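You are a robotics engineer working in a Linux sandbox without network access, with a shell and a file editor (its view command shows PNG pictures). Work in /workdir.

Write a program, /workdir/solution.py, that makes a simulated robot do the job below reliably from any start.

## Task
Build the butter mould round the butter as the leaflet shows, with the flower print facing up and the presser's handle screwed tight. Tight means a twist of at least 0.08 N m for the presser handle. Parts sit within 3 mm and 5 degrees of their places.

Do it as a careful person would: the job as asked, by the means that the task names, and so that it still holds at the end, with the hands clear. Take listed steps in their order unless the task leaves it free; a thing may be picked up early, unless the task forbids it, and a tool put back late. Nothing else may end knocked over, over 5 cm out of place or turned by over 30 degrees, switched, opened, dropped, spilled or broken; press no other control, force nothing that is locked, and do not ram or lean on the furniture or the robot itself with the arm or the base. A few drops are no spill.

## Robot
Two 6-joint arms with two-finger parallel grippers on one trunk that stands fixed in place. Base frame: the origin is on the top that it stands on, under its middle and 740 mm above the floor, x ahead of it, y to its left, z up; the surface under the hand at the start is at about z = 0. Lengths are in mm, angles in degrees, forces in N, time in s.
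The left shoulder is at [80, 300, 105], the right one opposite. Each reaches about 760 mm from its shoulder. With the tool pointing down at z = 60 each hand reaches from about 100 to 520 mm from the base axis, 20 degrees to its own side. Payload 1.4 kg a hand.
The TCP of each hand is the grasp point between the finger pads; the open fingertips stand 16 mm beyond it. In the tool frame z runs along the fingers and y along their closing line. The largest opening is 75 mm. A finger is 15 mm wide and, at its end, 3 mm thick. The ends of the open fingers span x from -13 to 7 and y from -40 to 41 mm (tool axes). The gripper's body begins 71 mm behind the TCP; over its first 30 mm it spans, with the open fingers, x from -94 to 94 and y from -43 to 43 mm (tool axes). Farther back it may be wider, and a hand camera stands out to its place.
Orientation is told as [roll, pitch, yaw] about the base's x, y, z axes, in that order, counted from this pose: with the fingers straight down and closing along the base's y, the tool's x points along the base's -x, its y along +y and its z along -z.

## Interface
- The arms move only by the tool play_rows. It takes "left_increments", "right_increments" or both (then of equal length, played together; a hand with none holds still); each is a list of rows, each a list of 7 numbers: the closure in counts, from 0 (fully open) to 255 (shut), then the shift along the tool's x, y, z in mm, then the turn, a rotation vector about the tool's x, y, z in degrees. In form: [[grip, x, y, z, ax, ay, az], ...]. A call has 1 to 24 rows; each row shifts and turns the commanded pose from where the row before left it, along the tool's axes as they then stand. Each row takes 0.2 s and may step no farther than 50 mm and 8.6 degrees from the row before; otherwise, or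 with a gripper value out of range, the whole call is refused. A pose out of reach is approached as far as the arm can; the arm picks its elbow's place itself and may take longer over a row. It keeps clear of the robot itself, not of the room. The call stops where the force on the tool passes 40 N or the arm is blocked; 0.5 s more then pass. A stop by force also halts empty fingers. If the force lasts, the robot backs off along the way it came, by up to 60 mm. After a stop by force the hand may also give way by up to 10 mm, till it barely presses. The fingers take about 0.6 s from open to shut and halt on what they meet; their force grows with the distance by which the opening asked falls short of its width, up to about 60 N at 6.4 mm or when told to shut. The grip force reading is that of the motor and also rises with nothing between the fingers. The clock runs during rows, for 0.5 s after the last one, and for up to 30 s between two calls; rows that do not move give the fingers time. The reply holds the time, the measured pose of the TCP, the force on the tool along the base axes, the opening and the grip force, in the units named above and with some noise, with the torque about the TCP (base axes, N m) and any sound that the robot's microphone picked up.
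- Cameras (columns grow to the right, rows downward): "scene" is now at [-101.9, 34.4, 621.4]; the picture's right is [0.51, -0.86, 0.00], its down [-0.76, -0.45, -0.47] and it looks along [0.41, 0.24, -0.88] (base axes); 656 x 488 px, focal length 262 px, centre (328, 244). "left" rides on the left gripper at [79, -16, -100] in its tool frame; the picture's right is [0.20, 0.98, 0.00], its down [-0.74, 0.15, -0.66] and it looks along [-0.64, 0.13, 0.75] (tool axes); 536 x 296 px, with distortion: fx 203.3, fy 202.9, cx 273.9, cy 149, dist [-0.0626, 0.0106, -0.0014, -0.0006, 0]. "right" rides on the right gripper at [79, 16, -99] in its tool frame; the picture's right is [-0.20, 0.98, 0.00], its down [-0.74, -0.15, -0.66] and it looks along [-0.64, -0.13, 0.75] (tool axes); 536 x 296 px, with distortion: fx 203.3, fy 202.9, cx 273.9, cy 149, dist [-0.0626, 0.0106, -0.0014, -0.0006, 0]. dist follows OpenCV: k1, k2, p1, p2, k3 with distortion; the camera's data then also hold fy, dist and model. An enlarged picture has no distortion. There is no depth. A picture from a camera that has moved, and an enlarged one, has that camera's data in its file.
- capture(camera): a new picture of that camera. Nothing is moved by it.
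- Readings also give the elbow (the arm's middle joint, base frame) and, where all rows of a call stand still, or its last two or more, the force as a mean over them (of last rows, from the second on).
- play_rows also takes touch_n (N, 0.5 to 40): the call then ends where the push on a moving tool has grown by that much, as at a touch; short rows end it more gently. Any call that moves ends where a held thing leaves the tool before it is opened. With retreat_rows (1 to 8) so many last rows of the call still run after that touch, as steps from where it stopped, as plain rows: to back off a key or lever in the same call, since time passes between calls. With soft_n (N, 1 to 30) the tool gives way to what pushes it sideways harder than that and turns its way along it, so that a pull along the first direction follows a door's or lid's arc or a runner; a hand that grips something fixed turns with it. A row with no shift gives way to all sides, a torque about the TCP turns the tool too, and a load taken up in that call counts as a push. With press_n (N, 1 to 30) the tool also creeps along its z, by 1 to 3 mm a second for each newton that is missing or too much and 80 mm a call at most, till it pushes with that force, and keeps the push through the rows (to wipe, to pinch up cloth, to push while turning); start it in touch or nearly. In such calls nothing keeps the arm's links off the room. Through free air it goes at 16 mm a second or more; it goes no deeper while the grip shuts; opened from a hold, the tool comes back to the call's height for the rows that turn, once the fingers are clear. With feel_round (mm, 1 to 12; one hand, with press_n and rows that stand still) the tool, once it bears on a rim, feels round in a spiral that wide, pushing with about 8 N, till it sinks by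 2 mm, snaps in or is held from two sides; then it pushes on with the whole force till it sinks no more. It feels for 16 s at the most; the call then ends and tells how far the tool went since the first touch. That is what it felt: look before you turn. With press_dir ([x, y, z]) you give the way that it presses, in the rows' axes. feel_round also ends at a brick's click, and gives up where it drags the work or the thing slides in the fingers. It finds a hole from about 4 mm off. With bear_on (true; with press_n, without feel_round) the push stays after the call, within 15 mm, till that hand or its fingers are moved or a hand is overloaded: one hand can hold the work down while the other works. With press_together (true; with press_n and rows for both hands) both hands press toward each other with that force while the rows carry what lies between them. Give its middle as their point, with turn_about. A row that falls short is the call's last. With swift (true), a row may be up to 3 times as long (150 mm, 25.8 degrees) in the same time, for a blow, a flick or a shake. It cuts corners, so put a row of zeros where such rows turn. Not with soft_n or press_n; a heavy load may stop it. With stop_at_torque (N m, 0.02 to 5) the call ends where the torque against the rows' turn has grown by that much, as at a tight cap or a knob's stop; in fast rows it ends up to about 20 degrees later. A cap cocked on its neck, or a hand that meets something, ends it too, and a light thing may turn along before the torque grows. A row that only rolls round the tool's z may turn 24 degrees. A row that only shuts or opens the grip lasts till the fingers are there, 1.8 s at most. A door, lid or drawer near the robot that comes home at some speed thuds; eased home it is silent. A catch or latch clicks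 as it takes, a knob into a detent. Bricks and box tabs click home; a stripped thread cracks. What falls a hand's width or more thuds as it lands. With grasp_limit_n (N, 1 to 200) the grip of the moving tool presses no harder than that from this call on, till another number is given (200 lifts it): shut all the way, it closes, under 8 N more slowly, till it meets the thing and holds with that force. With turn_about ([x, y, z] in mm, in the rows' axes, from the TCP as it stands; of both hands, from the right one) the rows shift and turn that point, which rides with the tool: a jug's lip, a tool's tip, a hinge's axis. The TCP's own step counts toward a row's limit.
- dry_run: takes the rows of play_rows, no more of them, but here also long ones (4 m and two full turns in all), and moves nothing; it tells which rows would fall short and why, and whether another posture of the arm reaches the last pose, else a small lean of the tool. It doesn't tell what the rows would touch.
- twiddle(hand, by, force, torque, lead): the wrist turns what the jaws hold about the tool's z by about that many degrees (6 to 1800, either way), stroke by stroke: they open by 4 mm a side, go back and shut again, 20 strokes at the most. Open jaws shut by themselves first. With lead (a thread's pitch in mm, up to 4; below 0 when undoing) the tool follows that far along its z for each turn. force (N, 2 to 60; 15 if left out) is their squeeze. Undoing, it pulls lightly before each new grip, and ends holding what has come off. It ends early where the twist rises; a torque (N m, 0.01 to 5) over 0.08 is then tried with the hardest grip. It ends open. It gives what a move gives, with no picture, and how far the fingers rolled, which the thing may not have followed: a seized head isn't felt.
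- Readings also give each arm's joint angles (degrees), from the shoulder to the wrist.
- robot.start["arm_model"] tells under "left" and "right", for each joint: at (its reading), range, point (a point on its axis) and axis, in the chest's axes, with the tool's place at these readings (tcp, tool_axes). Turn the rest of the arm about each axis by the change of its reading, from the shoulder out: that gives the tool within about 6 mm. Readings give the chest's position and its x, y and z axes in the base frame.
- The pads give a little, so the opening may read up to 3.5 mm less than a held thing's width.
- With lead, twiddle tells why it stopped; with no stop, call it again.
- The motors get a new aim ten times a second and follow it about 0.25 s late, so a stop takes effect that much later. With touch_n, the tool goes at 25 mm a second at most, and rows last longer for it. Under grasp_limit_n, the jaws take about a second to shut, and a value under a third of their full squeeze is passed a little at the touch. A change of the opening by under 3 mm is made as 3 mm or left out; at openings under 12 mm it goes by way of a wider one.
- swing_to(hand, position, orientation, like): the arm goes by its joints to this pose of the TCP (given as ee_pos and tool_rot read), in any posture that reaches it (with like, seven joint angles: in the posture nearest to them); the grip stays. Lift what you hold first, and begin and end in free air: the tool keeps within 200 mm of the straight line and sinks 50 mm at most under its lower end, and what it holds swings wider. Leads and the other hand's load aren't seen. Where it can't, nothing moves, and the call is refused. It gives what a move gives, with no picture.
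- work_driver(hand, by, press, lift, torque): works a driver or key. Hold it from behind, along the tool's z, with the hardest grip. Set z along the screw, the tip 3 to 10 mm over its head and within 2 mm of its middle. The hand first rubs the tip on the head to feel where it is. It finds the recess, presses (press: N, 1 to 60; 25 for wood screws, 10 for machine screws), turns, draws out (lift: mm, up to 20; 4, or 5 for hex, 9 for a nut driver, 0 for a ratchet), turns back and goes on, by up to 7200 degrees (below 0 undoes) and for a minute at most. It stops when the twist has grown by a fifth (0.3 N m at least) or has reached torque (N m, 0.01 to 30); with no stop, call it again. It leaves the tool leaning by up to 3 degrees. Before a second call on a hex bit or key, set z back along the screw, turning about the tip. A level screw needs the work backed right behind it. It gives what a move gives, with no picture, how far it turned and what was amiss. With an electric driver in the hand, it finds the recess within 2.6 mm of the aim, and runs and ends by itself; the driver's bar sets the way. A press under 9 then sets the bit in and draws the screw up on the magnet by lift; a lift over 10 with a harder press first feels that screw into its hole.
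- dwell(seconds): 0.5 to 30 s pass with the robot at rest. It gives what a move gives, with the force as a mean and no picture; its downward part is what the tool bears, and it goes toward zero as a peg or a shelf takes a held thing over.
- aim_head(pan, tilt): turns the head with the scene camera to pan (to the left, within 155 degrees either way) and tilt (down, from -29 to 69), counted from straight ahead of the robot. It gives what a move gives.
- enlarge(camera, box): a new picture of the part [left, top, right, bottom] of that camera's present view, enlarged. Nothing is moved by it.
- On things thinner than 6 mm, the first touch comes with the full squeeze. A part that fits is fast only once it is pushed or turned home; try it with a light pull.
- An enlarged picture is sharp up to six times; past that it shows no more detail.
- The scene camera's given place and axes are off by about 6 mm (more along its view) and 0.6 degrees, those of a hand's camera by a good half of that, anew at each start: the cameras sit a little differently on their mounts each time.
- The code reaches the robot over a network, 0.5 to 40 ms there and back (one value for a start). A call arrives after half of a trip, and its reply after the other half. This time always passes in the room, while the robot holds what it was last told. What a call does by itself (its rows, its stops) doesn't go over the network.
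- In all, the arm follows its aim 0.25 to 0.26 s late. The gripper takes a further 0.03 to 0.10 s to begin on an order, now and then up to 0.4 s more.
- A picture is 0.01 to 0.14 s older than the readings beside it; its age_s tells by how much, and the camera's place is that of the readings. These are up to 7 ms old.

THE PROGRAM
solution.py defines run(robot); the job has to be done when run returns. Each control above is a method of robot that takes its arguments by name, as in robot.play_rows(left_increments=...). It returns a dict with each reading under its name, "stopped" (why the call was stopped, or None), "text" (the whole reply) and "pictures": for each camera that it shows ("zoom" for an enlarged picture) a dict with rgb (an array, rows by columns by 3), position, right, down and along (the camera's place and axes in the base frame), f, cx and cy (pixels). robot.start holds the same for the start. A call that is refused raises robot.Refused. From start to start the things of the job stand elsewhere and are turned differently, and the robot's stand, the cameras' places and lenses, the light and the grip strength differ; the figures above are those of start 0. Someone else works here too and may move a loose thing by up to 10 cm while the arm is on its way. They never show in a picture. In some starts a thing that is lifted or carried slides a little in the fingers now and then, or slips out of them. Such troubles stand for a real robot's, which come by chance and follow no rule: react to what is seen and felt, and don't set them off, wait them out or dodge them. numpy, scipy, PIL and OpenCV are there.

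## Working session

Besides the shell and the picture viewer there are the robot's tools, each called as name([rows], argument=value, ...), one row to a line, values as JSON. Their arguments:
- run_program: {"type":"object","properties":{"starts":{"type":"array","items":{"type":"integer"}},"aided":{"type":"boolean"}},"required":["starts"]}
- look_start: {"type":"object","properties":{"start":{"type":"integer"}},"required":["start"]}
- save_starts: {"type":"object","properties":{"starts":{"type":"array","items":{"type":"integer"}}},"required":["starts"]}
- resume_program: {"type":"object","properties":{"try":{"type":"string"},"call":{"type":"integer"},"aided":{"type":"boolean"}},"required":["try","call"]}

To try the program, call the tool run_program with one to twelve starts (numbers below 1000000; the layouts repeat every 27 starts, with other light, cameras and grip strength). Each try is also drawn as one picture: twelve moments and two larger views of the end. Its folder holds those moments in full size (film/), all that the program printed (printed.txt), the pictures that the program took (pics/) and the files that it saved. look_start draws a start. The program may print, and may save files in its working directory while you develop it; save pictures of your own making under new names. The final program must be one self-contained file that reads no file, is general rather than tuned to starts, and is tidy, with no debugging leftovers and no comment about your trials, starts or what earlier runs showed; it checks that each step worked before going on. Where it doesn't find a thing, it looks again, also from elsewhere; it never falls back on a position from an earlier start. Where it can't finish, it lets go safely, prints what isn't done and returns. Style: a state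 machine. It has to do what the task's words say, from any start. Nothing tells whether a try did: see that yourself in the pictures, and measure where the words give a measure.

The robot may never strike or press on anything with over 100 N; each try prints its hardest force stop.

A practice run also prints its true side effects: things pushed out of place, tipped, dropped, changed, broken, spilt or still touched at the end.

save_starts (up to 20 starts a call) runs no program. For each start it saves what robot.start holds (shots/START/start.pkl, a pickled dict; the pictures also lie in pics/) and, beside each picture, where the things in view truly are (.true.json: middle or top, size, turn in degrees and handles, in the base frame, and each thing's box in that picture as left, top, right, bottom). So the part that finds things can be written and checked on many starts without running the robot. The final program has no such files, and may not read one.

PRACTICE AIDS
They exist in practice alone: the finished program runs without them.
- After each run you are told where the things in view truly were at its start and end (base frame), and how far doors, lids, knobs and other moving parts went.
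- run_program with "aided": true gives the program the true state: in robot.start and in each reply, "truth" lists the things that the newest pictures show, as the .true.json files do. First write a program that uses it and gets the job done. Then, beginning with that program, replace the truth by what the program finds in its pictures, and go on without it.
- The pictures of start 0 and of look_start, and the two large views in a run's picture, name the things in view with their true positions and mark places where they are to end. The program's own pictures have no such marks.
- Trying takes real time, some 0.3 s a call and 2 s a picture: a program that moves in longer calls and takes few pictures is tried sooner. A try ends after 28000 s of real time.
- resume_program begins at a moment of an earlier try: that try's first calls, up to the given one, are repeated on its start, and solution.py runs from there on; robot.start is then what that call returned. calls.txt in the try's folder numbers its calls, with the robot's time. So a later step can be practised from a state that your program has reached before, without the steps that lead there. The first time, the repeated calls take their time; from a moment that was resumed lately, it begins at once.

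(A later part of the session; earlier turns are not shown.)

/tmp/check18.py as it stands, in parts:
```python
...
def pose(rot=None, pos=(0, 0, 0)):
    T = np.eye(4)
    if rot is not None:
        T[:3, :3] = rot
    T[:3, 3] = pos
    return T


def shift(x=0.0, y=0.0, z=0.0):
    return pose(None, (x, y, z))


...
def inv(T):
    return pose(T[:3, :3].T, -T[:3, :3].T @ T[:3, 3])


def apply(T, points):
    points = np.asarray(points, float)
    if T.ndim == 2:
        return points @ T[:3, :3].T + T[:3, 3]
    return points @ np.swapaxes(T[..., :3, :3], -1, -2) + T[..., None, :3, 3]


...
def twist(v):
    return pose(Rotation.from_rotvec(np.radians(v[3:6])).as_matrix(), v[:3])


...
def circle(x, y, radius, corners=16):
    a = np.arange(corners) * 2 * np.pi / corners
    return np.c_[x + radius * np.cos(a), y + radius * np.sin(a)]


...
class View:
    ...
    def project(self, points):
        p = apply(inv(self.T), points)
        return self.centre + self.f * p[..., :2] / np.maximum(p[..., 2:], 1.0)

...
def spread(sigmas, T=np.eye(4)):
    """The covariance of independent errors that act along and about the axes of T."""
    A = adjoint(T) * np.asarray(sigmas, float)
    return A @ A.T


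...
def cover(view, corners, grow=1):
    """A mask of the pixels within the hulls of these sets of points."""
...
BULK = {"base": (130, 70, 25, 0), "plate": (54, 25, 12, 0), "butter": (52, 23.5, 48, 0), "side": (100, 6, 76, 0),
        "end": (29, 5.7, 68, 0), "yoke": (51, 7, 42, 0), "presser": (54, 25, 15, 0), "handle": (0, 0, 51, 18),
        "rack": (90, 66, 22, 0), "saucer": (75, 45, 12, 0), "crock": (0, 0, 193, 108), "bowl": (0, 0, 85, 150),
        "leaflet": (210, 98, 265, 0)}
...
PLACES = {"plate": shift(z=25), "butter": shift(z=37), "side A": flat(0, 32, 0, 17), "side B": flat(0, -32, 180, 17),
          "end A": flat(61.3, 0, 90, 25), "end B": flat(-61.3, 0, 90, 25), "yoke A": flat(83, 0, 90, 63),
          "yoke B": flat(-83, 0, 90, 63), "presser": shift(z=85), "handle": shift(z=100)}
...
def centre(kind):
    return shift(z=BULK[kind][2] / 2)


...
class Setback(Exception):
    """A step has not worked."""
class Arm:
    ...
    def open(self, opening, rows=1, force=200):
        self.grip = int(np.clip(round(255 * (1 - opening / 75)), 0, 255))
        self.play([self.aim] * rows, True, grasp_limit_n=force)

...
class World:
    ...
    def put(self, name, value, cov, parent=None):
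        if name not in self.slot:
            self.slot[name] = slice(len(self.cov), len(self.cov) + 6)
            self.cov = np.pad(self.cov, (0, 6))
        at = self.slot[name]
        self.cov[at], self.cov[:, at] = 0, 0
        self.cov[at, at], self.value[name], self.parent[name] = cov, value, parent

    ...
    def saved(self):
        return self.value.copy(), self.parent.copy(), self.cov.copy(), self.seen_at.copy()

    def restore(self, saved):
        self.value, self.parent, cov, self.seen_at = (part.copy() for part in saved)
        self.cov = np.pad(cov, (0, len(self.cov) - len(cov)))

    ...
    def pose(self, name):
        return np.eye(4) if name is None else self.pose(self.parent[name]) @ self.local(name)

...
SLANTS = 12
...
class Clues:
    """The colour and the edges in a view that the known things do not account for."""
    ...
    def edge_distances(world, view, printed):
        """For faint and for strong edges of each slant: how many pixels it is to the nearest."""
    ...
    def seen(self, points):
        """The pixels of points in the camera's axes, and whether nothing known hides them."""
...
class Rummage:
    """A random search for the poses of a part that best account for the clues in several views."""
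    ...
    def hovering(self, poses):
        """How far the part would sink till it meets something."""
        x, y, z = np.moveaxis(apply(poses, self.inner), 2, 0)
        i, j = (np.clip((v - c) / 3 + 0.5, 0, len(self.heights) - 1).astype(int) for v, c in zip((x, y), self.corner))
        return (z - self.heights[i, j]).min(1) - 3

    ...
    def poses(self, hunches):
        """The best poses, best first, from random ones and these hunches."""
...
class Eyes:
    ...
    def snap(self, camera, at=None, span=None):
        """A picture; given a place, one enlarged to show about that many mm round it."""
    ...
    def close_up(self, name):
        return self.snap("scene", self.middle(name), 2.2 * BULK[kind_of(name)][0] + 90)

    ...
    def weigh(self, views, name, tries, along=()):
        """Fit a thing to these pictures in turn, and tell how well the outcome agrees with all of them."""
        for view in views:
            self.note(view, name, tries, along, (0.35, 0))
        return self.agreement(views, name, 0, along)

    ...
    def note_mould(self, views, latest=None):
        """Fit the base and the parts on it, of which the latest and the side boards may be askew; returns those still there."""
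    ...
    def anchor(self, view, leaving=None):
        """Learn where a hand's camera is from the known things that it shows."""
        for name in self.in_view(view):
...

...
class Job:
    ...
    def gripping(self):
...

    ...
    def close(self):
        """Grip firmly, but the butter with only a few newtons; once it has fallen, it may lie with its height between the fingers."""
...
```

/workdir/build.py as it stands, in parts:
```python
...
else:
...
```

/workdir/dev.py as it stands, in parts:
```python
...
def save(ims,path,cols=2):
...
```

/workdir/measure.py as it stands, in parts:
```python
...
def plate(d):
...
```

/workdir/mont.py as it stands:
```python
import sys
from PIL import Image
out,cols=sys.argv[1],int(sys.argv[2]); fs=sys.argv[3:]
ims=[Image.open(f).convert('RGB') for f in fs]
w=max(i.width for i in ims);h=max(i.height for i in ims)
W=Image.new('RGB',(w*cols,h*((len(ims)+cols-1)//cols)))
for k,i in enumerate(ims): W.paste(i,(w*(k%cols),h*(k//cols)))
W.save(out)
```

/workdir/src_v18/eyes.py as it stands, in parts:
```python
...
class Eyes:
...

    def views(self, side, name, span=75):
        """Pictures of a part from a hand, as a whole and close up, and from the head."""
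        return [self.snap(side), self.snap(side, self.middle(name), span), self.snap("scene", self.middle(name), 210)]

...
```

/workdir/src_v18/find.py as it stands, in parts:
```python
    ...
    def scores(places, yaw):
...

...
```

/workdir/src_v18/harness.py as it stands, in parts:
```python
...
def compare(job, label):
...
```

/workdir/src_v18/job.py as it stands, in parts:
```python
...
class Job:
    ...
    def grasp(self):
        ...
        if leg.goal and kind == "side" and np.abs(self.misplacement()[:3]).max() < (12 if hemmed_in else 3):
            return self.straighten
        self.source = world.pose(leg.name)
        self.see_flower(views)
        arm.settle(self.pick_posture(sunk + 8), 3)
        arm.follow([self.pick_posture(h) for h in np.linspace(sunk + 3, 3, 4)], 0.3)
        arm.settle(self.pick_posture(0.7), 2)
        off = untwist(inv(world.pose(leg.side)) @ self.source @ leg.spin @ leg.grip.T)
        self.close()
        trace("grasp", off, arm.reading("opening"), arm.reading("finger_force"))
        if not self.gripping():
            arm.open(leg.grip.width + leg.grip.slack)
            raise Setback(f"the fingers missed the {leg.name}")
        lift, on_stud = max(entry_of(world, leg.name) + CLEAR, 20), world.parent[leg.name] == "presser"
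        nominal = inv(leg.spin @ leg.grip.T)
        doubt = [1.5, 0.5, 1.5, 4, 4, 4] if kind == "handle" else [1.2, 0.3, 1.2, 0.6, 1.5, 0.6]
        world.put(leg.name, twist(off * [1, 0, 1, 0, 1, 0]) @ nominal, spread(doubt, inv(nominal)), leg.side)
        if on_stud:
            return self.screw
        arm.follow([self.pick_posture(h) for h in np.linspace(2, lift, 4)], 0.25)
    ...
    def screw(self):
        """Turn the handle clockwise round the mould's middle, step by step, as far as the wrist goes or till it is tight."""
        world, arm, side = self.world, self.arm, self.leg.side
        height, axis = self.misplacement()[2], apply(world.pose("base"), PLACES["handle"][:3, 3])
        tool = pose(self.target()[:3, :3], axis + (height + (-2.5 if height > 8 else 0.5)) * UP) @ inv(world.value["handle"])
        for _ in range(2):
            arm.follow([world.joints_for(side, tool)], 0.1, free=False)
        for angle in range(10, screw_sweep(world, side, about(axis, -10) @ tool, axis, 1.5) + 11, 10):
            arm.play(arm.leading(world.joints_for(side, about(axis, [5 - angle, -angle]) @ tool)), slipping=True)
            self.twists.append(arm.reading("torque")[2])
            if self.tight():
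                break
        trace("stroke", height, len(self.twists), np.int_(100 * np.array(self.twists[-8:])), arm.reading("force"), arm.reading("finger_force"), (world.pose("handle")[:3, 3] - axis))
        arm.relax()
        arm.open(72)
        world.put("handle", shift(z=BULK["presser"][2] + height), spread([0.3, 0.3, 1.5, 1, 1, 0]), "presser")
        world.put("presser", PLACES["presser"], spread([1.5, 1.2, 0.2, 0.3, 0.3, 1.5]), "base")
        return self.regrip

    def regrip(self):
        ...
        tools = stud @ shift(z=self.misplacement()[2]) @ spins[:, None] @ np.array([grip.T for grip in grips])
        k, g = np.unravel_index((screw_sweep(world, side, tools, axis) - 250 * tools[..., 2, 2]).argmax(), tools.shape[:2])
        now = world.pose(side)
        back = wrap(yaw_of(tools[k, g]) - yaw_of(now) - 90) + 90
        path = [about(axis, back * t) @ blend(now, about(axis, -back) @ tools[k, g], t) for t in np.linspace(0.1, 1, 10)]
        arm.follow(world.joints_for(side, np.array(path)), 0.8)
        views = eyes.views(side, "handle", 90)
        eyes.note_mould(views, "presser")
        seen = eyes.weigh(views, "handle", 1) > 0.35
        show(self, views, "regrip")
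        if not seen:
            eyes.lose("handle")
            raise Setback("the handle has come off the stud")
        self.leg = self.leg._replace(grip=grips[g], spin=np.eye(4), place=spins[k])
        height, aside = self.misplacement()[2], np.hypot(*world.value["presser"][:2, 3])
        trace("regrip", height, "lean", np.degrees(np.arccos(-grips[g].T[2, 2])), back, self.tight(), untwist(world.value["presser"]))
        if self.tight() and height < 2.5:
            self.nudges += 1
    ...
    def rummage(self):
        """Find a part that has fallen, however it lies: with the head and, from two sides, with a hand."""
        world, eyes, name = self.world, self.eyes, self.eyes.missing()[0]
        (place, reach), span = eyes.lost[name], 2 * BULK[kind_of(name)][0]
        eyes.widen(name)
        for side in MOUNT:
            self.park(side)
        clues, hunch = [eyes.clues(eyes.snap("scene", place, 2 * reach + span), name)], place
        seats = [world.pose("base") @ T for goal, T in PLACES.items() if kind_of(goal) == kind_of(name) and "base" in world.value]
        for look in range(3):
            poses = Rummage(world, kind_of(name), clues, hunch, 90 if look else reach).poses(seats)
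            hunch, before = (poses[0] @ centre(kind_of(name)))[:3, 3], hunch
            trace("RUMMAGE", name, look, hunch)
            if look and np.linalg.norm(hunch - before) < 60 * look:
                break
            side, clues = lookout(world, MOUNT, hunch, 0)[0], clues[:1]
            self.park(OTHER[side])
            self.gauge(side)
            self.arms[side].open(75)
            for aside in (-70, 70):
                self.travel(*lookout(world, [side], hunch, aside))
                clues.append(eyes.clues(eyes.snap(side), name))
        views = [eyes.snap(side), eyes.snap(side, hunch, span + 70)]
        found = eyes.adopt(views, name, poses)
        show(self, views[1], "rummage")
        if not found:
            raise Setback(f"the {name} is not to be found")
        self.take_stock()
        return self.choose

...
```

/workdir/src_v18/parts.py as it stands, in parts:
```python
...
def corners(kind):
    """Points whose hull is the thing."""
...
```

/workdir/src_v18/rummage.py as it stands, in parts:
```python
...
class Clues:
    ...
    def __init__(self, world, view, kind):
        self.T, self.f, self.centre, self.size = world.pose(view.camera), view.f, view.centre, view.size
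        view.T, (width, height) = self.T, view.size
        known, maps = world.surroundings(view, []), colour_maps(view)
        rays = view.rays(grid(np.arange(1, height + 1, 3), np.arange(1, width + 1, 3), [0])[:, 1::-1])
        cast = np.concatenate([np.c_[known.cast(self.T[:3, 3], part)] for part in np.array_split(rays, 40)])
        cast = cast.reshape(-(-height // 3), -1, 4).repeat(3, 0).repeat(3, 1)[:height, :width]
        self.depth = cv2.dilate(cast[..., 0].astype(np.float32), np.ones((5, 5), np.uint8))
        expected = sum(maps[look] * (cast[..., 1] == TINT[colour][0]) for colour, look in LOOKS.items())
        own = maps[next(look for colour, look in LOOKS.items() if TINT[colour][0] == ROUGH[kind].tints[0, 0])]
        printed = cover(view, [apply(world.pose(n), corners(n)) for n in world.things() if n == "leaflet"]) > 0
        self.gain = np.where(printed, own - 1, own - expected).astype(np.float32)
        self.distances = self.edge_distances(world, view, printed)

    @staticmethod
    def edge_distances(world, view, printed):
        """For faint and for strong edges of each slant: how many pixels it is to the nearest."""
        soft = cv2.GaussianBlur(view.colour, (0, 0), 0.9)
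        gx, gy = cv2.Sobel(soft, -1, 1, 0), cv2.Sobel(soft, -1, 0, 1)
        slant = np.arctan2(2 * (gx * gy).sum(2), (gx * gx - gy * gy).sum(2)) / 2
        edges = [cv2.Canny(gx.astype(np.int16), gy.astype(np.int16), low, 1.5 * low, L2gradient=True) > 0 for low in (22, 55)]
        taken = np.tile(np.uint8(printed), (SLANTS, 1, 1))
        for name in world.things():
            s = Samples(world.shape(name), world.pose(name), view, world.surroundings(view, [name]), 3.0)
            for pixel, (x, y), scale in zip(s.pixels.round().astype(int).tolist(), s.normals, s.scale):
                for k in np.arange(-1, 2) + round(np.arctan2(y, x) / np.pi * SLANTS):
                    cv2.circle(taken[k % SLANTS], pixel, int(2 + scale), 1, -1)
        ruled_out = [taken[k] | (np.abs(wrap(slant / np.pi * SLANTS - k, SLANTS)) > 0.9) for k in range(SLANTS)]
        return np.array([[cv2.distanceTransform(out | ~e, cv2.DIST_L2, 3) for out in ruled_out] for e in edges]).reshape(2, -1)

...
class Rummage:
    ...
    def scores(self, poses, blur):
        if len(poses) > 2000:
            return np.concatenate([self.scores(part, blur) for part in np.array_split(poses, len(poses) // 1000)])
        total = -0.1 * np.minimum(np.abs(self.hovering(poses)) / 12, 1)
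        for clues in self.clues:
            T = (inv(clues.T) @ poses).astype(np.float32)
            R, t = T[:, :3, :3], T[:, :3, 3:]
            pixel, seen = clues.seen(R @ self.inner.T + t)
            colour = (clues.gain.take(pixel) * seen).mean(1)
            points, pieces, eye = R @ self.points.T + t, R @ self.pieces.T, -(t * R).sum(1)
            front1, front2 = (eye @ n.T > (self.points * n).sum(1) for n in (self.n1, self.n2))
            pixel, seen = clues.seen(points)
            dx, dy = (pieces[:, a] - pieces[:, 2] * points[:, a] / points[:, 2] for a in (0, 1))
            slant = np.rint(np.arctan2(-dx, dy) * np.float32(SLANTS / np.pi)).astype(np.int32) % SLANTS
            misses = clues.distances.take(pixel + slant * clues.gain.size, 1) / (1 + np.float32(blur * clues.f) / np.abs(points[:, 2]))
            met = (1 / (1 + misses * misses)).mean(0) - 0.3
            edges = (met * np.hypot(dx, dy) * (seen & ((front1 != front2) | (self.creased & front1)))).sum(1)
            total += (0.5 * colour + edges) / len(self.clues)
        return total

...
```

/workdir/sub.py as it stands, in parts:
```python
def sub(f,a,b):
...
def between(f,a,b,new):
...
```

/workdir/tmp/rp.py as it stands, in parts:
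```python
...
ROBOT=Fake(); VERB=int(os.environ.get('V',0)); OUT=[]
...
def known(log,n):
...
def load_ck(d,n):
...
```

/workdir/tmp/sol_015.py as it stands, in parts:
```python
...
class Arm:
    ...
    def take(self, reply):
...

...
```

View /workdir/tmp/m.png

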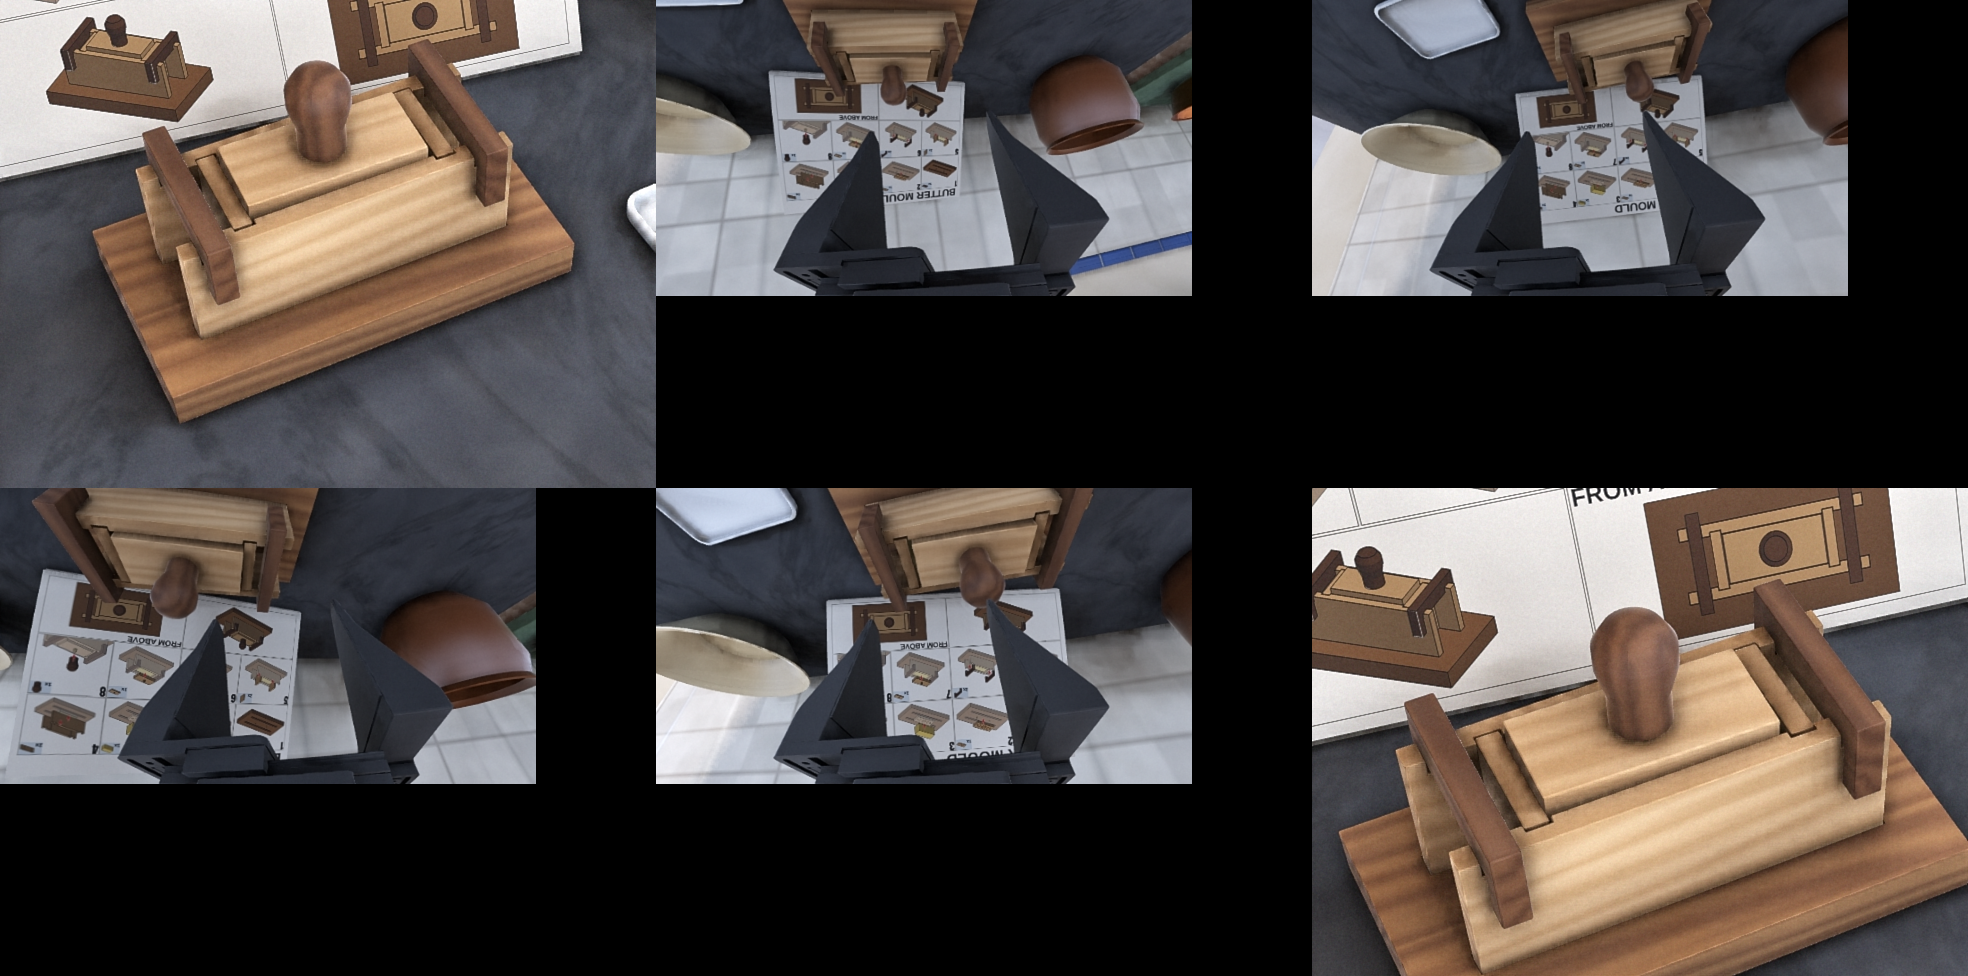

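```bash
cd /workdir; cat sub.py; PYTHONPATH=. python3 - <<'E'
from sub import *
sub('eyes','''    def views(self, side, name, span=75):''','''    def note_handle(self, views):
        """Whether the handle stands on its stud, however far it is screwed down."""
        world, before, outcomes = self.world, self.world.saved(), []
        for height in (1, 4, 7, 10):
            world.restore(before)
            self.on_stud(height)
            outcomes.append((self.weigh(views, "handle", 1), world.saved()))
        agreement, best = max(outcomes, key=lambda outcome: outcome[0])
        trace("STUD", np.array([(o[0], o[1][0]["handle"][2, 3] - BULK["presser"][2]) for o in outcomes]).T.ravel())
        world.restore(best if agreement > 0.4 else before)
        return agreement > 0.4

    def on_stud(self, height):
        """Suppose the handle on its stud, this far over the presser plate."""
        self.world.put("handle", shift(z=BULK["presser"][2] + height), spread([0.3, 0.3, 1.5, 1, 1, 0]), "presser")

    def views(self, side, name, span=75):''')
sub('job','''        world.put("handle", shift(z=BULK["presser"][2] + height), spread([0.3, 0.3, 1.5, 1, 1, 0]), "presser")
''','''        self.eyes.on_stud(height)
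''')
sub('job','''        seen = eyes.weigh(views, "handle", 1) > 0.35
''','''        seen = eyes.note_handle(views)
''')
sub('job','''        clues, hunch = [eyes.clues(''','''        if name == "handle" and "presser" in self.filled and eyes.note_handle([eyes.close_up("presser")]):
            return self.choose
        clues, hunch = [eyes.clues(''')
E
cat > tmp/h1.py <<'E'
import sys; sys.argv=['x']; __name__='m'
exec(open('/workdir/tmp/rp.py').read())
_t=trace
def trace(*a):
    if a[0]=='STUD': print('   ',*a,end=' ')
    _t(*a)
for d in sorted(glob.glob(os.environ.get('G','runs/084*'))):
    log=open(d+'/log.txt').read().splitlines()
    for i,l in enumerate(log):
        w=l.split()
        if w[2:4]==['==','regrip']:
            job=load_ck(d,int(w[0])); n=next(int(x.split()[0]) for x in log[i:] if 'whole' in x); ROBOT.n=n-3; known(log,n)
            views=job.eyes.views(job.leg.side,'handle',90); job.eyes.note_mould(views,'presser'); OUT.clear()
            print(d[-3:],n,end=''); r=job.eyes.note_handle(views); compare(job,'x'); print(r,OUT[-1] if OUT else '')
        if w[2:5]==['==','check','presser']:
            job=load_ck(d,int(w[0])); views=job.eyes.views(job.leg.side,'presser',90); job.eyes.note_mould(views,'presser')
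            print(d[-3:],'NO HANDLE',end=''); print(job.eyes.note_handle(views))
            n=next(int(x.split()[0]) for x in log[i:] if 'CHECK' in x); ROBOT.n=n-3;views=job.eyes.views(job.leg.side,'presser',90); job.eyes.note_mould(views,'presser')
            print(d[-3:],'NO HANDLE head',end=''); print(job.eyes.note_handle(views[2:]))
if 'G' not in os.environ:
    job=load_ck('runs/084_start333',743); ROBOT.n=742; print('head only',job.eyes.note_handle([job.eyes.close_up('presser')]))
E
time python3 tmp/h1.py
```

```text
def sub(f,a,b):
    f='/workdir/src/'+f+'.py' if '/' not in f else f
    s=open(f).read(); assert s.count(a)==1,(f,a,s.count(a)); open(f,'w').write(s.replace(a,b))
def between(f,a,b,new):
    f='/workdir/src/'+f+'.py'; s=open(f).read(); assert s.count(a)==1,(f,a,s.count(a)); i=s.index(a); j=s.index(b,i+1) if b else len(s)
    open(f,'w').write(s[:i]+new+s[j:])
329 NO HANDLE    STUD [ 0.12  0.13  0.13  0.14  1.    4.    7.   10.  ] False
329 NO HANDLE head    STUD [ 0.18  0.19  0.23  0.23  1.    4.    7.   10.  ] False
329 614    STUD [0.61 0.61 0.61 0.61 8.13 8.48 8.74 9.08] True [-0.87 -1.19 -0.63]
329 640    STUD [0.61 0.61 0.61 0.61 6.06 6.3  6.65 7.18] True [-1.16 -0.54 -0.87]
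329 666    STUD [0.61 0.61 0.61 0.6  5.83 6.06 6.41 6.8 ] True [-0.64 -0.21 -0.04]
329 692    STUD [0.59 0.6  0.6  0.59 4.21 4.91 5.26 5.78] True [-1.22 -0.59 -0.51]
329 718    STUD [0.63 0.63 0.62 0.28 3.53 3.9  4.21 9.61] True [-0.99 -0.71 -0.86]
329 744    STUD [ 0.63  0.63  0.62  0.24  2.31  2.73  3.1  10.  ] True [-0.83 -1.41 -0.1 ]
329 771    STUD [ 0.61  0.62  0.6   0.19  1.    1.66  2.11 10.  ] True [-0.43 -0.87  0.23]
329 789    STUD [ 0.62  0.6   0.58  0.19  0.58  1.23  1.71 10.  ] True [-0.75 -0.82 -0.85]
333 NO HANDLE    STUD [ 0.14  0.16  0.17  0.18  1.    4.    7.   10.  ] False
333 NO HANDLE head    STUD [ 0.17  0.21  0.25  0.24  1.    4.    7.   10.  ] False
333 600    STUD [0.5  0.59 0.59 0.58 6.77 8.53 8.77 9.03] True [-0.41  0.38 -0.63]
333 626    STUD [0.6  0.52 0.61 0.6  7.11 5.8  7.69 8.02] True [-0.11 -0.05  0.24]
333 652    STUD [0.6  0.6  0.6  0.38 5.84 5.83 6.48 9.55] True [ 0.02 -0.67 -0.57]
333 680    STUD [0.52 0.6  0.6  0.38 3.36 5.16 5.43 8.39] True [-0.07 -0.13 -0.24]
333 708    STUD [0.56 0.57 0.57 0.35 2.97 3.82 4.12 8.89] True [-0.7  -0.78 -0.65]
333 736    STUD [0.61 0.61 0.61 0.31 2.54 2.83 3.19 9.52] True [-0.57  0.16  0.1 ]
    STUD [0.59 0.59 0.58 0.56 2.26 2.76 3.33 4.03] head only True
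real	1m33.318s
user	2m16.363s
sys	0m0.415s
```

```bash
cd /workdir; PYTHONPATH=. python3 - <<'E'
from sub import *
between('eyes','''    def note_handle(self, views):''','''    def on_stud(self''','''    def note_handle(self, views):
        """Whether the handle stands on its stud, however far it is screwed down."""
        world, before = self.world, self.world.saved()

        def fitted(height):
            world.restore(before)
            self.on_stud(height)
            return self.weigh(views, "handle", 1), world.value["handle"][2, 3] - BULK["presser"][2]

        _, likeliest = max(map(fitted, (1, 4, 7, 10)))
        agreement, _ = fitted(likeliest)
        trace("STUD", agreement, likeliest, world.value["handle"][2, 3] - BULK["presser"][2])
        if agreement < 0.4:
            world.restore(before)
        return agreement >= 0.4

''')
sub('job','''        self.close()
        world.put("handle", twist(off''','''        self.close()
        if not self.gripping():
            raise Setback("the fingers missed the handle")
        world.put("handle", twist(off''')
E
cat > tmp/h2.py <<'E'
import sys; sys.argv=['x']; __name__='m'
exec(open('/workdir/tmp/rp.py').read())
job=load_ck('runs/084_start333',743); eyes=job.eyes; world=job.world
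job.arms['right'].reply['right_opening']=75
clues=[]
for n,c in ((744,None),(748,'right'),(750,'right')):
    ROBOT.n=n-1; v=eyes.snap('scene',np.array([420,-217,20.]),300) if c is None else eyes.snap(c); clues.append(eyes.clues(v,'handle'))
T=(world.pose('presser')@shift(z=BULK['presser'][2]+2.8)@centre('handle'))[None]
for c in clues:
    r=Rummage(world,'handle',[c],T[0,:3,3],90); U=(inv(c.T)@T).astype(np.float32); p,s=c.seen(U[:,:3,:3]@r.inner.T+U[:,:3,3:])
    print('score',r.scores(T,1),r.scores(T,4),'hover',r.hovering(T),'colour',(c.gain.take(p)*s).mean(1))
r=Rummage(world,'handle',clues,T[0,:3,3],90); P=r.poses([world.pose('base')@PLACES['handle']])@centre('handle'); print(P[:3,:3,3],r.scores(P[:3],1))
E
time python3 tmp/h2.py; grep -n "def colour_maps" -A25 src/find.py
```

```text
score [-0.12] [-0.01] hover [2.27] colour [-0.09]
score [-0.14] [-0.1] hover [2.27] colour [-0.11]
score [-0.09] [-0.03] hover [2.27] colour [-0.19]
[[ 515.63 -153.51   17.5 ]
 [ 512.49 -152.11   17.23]
 [ 478.48 -198.52   46.31]] [0. 0. 0.]
9:def colour_maps(view):
10-    """How much each pixel looks like each material, judged against the colour of the table."""
11-    logs = np.log(cv2.GaussianBlur(view.rgb.astype(np.float32), (0, 0), 0.7) + 8)
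12-    pixels = view.project(grid(np.arange(50, 560, 10), np.arange(-600, 600, 10), [0]))
13-    seen = lookup(logs, pixels[view.covers(pixels)][None])[0] if view.covers(pixels).sum() > 50 else logs[::8, ::8].reshape(-1, 3)
14-    plain = seen.mean(1) + 2 * (seen[:, 0] - seen[:, 2])
15-    logs -= np.median(seen[plain <= np.percentile(plain, 70)], 0)
16-    bright, red = logs.mean(2), logs[..., 0] - logs[..., 2]
17-    green = logs[..., 1] - (logs[..., 0] + logs[..., 2]) / 2
18-
19-    def over(value, limit, width):
20-        return np.clip(0.5 + (value - limit) / width, 0, 1)
21-
22-    warm, light = over(red, 0.25, 0.2), over(bright, 0.5, 0.3)
23-    yellow = warm * over(green, 0.12, 0.06) * over(bright, 0.3, 0.3)
24-    return {"table": (1 - warm) * (1 - light), "wood": warm * (1 - yellow), "yellow": yellow,
25-            "pale": warm * over(bright, 0.4, 0.3), "dark": warm * (1 - light),
26-            "white": (1 - warm) * light, "light": over(bright, 0.35, 0.3), "clay": warm * (1 - over(green, 0.0, 0.08))}
27-
28-
29-Outline = namedtuple("Outline", "colour inside foot top normals yaws step")
30-
31-
32-def boxy(colour, x, y, z, step, inside=None):
33-    """Points within a box of these half widths and height, and points just clear of its lower and upper rim."""
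34-    u, v = np.linspace(-0.85, 0.85, 6), np.linspace(-0.7, 0.7, 3)
real	0m6.345s
user	0m7.737s
sys	0m0.528s
```

```bash
cd /workdir; cat >> tmp/h2.py <<'E'
ims=[]
for n,c in ((744,None),(748,'right')):
    ROBOT.n=n-1; v=eyes.snap('scene',np.array([420,-217,20.]),300) if c is None else eyes.snap(c); cl=eyes.clues(v,'handle')
    pr=cover(v,[apply(world.pose('leaflet'),corners('leaflet'))])>0
    im=v.rgb.copy(); im[pr]=im[pr]*[0.6,1,0.6]; e=(cl.distances[0].reshape(SLANTS,*pr.shape)==0).any(0); im[e]=[255,0,0]
    for p in v.project(apply(T[0],r.points)): cv2.circle(im,tuple(p.round().astype(int).tolist()),0,(0,0,255),-1)
    Image.fromarray(im).save(f'tmp/pr{n}.png')
E
python3 tmp/h2.py >/dev/null; python3 mont.py tmp/m.png 2 tmp/pr744.png tmp/pr748.png; grep -n "def cover" -A16 src/*.py | cut -d- -f3-; grep -n "leaflet" src/parts.py
```

```text
src/find.py:117:def cover(view, corners, grow=1):
    """A mask of the pixels within the hulls of these sets of points."""
    mask = np.zeros(view.rgb.shape[:2], np.float32)
    for points in corners:
        if (apply(inv(view.T), points)[:, 2] > 5).all():
            hull = cv2.convexHull(np.clip(view.project(points), -3000, 3000).round().astype(np.int32))
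            cv2.fillConvexPoly(mask, hull, 1.0)
    return cv2.dilate(mask, np.ones((2 * grow + 1,) * 2, np.uint8))

src/vision.py:29:    def covers(self, pixels, border=3):
        return ((pixels > border) & (pixels < self.size - 1 - border)).all(-1)

    def gradient(self, blur, pixels, normals):
        """The change of colour across the picture along the normals, scaled to a step's height."""
        if blur not in self.slopes:
            soft = cv2.GaussianBlur(self.colour, (0, 0), blur) * np.float32(2.5 * np.hypot(blur, 1.0) / 8)
            self.slopes[blur] = cv2.Sobel(soft, -1, 1, 0), cv2.Sobel(soft, -1, 0, 1)
        gx, gy = (lookup(g, pixels) for g in self.slopes[blur])
        return gx * normals[:, None, :1].astype(np.float32) + gy * normals[:, None, 1:].astype(np.float32)


def camera_pose(picture):
    axes = np.c_[picture["right"], picture["down"], picture["along"]]
    return pose(Rotation.from_matrix(axes).as_matrix(), picture["position"])


20:def make_leaflet():
52:    "leaflet": make_leaflet(),
58:        "leaflet": (210, 98, 265, 0)}
64:    "leaflet": [(shift(y=98) @ turn("x", 30) @ shift(y=-45), (215, 50, 310, 0))]}
84:    if kind == "leaflet":
```

View /workdir/tmp/m.png

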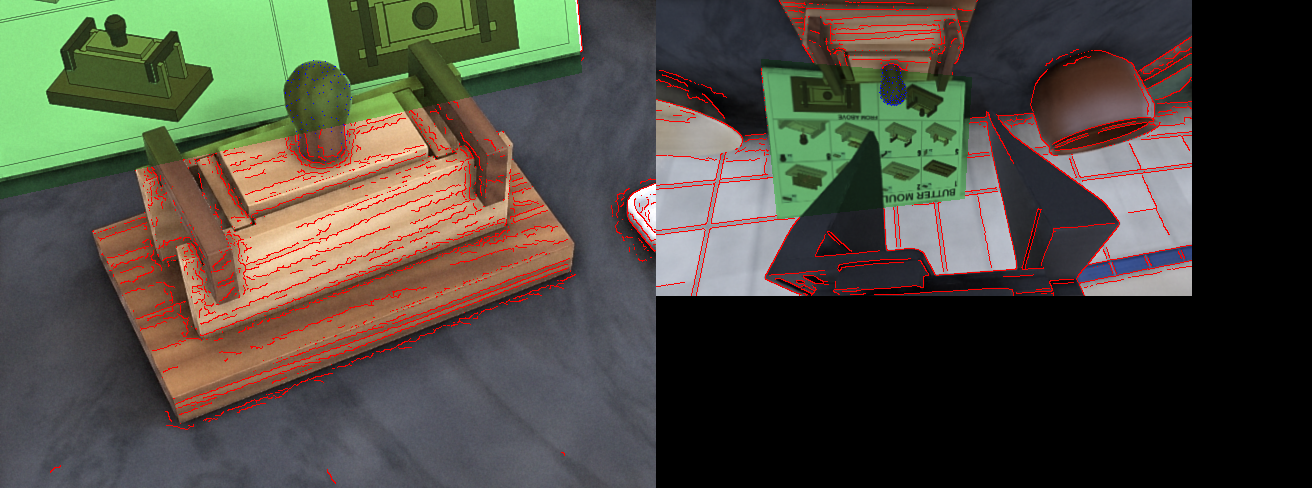

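```bash
cd /workdir; PYTHONPATH=. python3 - <<'E'
from sub import *
sub('rummage','''        self.distances = self.edge_distances(world, view, printed)
''','''        self.clutter = np.where(printed, 0.5, 0.3).astype(np.float32)
        self.distances = self.edge_distances(world, view)
''')
sub('rummage','def edge_distances(world, view, printed):','def edge_distances(world, view):')
sub('rummage','taken = np.tile(np.uint8(printed), (SLANTS, 1, 1))','taken = np.zeros((SLANTS, *slant.shape), np.uint8)')
sub('rummage','.mean(0) - 0.3','.mean(0) - clues.clutter.take(pixel)')
E
sed -i '/^ims=\[\]/,$d' tmp/h2.py; cat >> tmp/h2.py <<'E'
eyes.on_stud(2.8); clues=[]
for n,c in ((744,None),(748,'right'),(750,'right')):
    ROBOT.n=n-1; v=eyes.snap('scene',np.array([420,-217,20.]),300) if c is None else eyes.snap(c); eyes.anchor(v); clues.append({k:Clues(world,v,k) for k in ('handle','yoke','end','presser')})
for k in clues[0]:
  for cs in (clues[:1],clues):
    r=Rummage(world,k,[c[k] for c in cs],np.array([520,-217,20.]),120); P=r.poses([])@centre(k); print('absent',k,len(cs),P[0,:3,3],r.scores(P[:1],1))
E
time python3 tmp/h2.py
```

```text
score [0.18] [0.26] hover [2.27] colour [-0.09]
score [0.1] [0.2] hover [2.27] colour [-0.11]
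score [0.06] [0.15] hover [2.27] colour [-0.19]
[[ 422.8  -211.16  129.68]
 [ 423.34 -210.79  129.27]
 [ 423.37 -210.89  128.97]] [0.19 0.18 0.18]
absent handle 1 [ 557.68 -323.98   87.01] [0.07]
absent handle 3 [ 492.46 -216.35   44.76] [0.02]
absent yoke 1 [ 518.85 -191.67   23.43] [0.17]
absent yoke 3 [ 651.92 -239.92  293.16] [0.06]
absent end 1 [ 360.31 -220.88  129.54] [0.32]
absent end 3 [ 543.13 -330.88   89.23] [0.12]
absent presser 1 [ 358.68 -151.5   102.28] [0.46]
absent presser 3 [ 551.78 -340.99   61.5 ] [0.13]
real	0m30.996s
user	0m38.931s
sys	0m1.600s
```

```bash
cd /workdir; python3 tmp/h1.py 2>&1 | sed 's/\([0-9]\.[0-9][0-9]\)[0-9]*/\1/g'; python3 build.py final; python3 lint.py; cp solution.py final_v19.py; rm -rf src_v19; cp -r src src_v19; python3 build.py dev - -
```

```text
329 NO HANDLE    STUD 0.13 10.0 10.0 False
329 NO HANDLE head    STUD 0.23 7.0 7.0 False
329 614    STUD 0.61 8.74 8.94 True [-0.9  -1.07 -0.44]
329 640    STUD 0.60 6.65 6.61 True [-1.15 -0.55 -0.91]
329 666    STUD 0.60 6.41 6.34 True [-0.63 -0.25 -0.1 ]
329 692    STUD 0.59 4.90 5.02 True [-1.24 -0.53 -0.4 ]
329 718    STUD 0.62 3.53 3.85 True [-1.01 -0.56 -0.56]
329 744    STUD 0.63 2.31 2.50 True [-0.85 -1.32  0.09]
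329 771    STUD 0.61 1.65 1.23 True [-0.4  -1.03 -0.18]
329 789    STUD 0.61 0.57 0.51 True [-0.75 -0.85 -0.91]
333 NO HANDLE    STUD 0.17 10.0 10.0 False
333 NO HANDLE head    STUD 0.24 7.0 7.0 False
333 600    STUD 0.58 8.76 8.91 True [-0.44  0.39 -0.5 ]
333 626    STUD 0.60 7.69 7.75 True [-0.12 -0.04  0.3 ]
333 652    STUD 0.60 5.83 6.37 True [-0.02 -0.64 -0.06]
333 680    STUD 0.59 5.15 5.25 True [-0.09 -0.13 -0.15]
333 708    STUD 0.57 3.82 3.80 True [-0.7  -0.78 -0.67]
333 736    STUD 0.61 2.54 2.69 True [-0.6   0.17  0.24]
    STUD 0.59 2.26 2.46 head only True
2552 lines
longest [138, 138, 139, 140, 140] 132123
125 # ---------------------------------------------------------------- shapes
306 # ---------------------------------------------------------------- fitting shapes to pictures
500 # ---------------------------------------------------------------- spotting things by their colour
624 # ---------------------------------------------------------------- the things of the job
675 # Half length, half width, height and the radius by which the outline is rounded out.
680 # What the arms keep clear of, as poses and bulks.
730 # ---------------------------------------------------------------- driving an arm
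879 # ---------------------------------------------------------------- what is known of arms, cameras and things
988         """Degrees to the nearest end of a joint's range, as read or in truth, or to where the hand may fold back on to the upper arm."""
1039 # ---------------------------------------------------------------- finding a part that lies any way
1178 # ---------------------------------------------------------------- looking
1598 # ---------------------------------------------------------------- planning grips and paths
1603 # The heights over its place at which a part has to find its way into, or on to, something.
1605 # The height of the line about which a part may be tipped on its way in, and by how many degrees at each height.
1983 # ---------------------------------------------------------------- the job
2010                 print(f"A step has not worked: {trouble}.")
2014     # ---- helpers
2165     # ---- states: getting ready
2216     # ---- states: moving a part
2224         self.arm.open(leg.grip.width + leg.grip.slack)
2257             arm.open(leg.grip.width + leg.grip.slack)
2364         arm.open(leg.grip.width + 3.5, force=8)
2365         arm.open(leg.grip.width + (7 if leg.grip.width < 20 and leg.goal else min(leg.grip.slack, 14)))
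2402     # ---- states: the handle
2463     # ---- states: after a setback, and the end
2476             self.arm.open(self.arm.reading("opening") + 8, 3, 8)
2534         print("The mould is built and its handle is tight.")
2538         print(f"Not done: {', '.join(goal for goal in PLACES if goal not in self.filled) or 'parking'} ({self.trouble}).")
2677 lines
```

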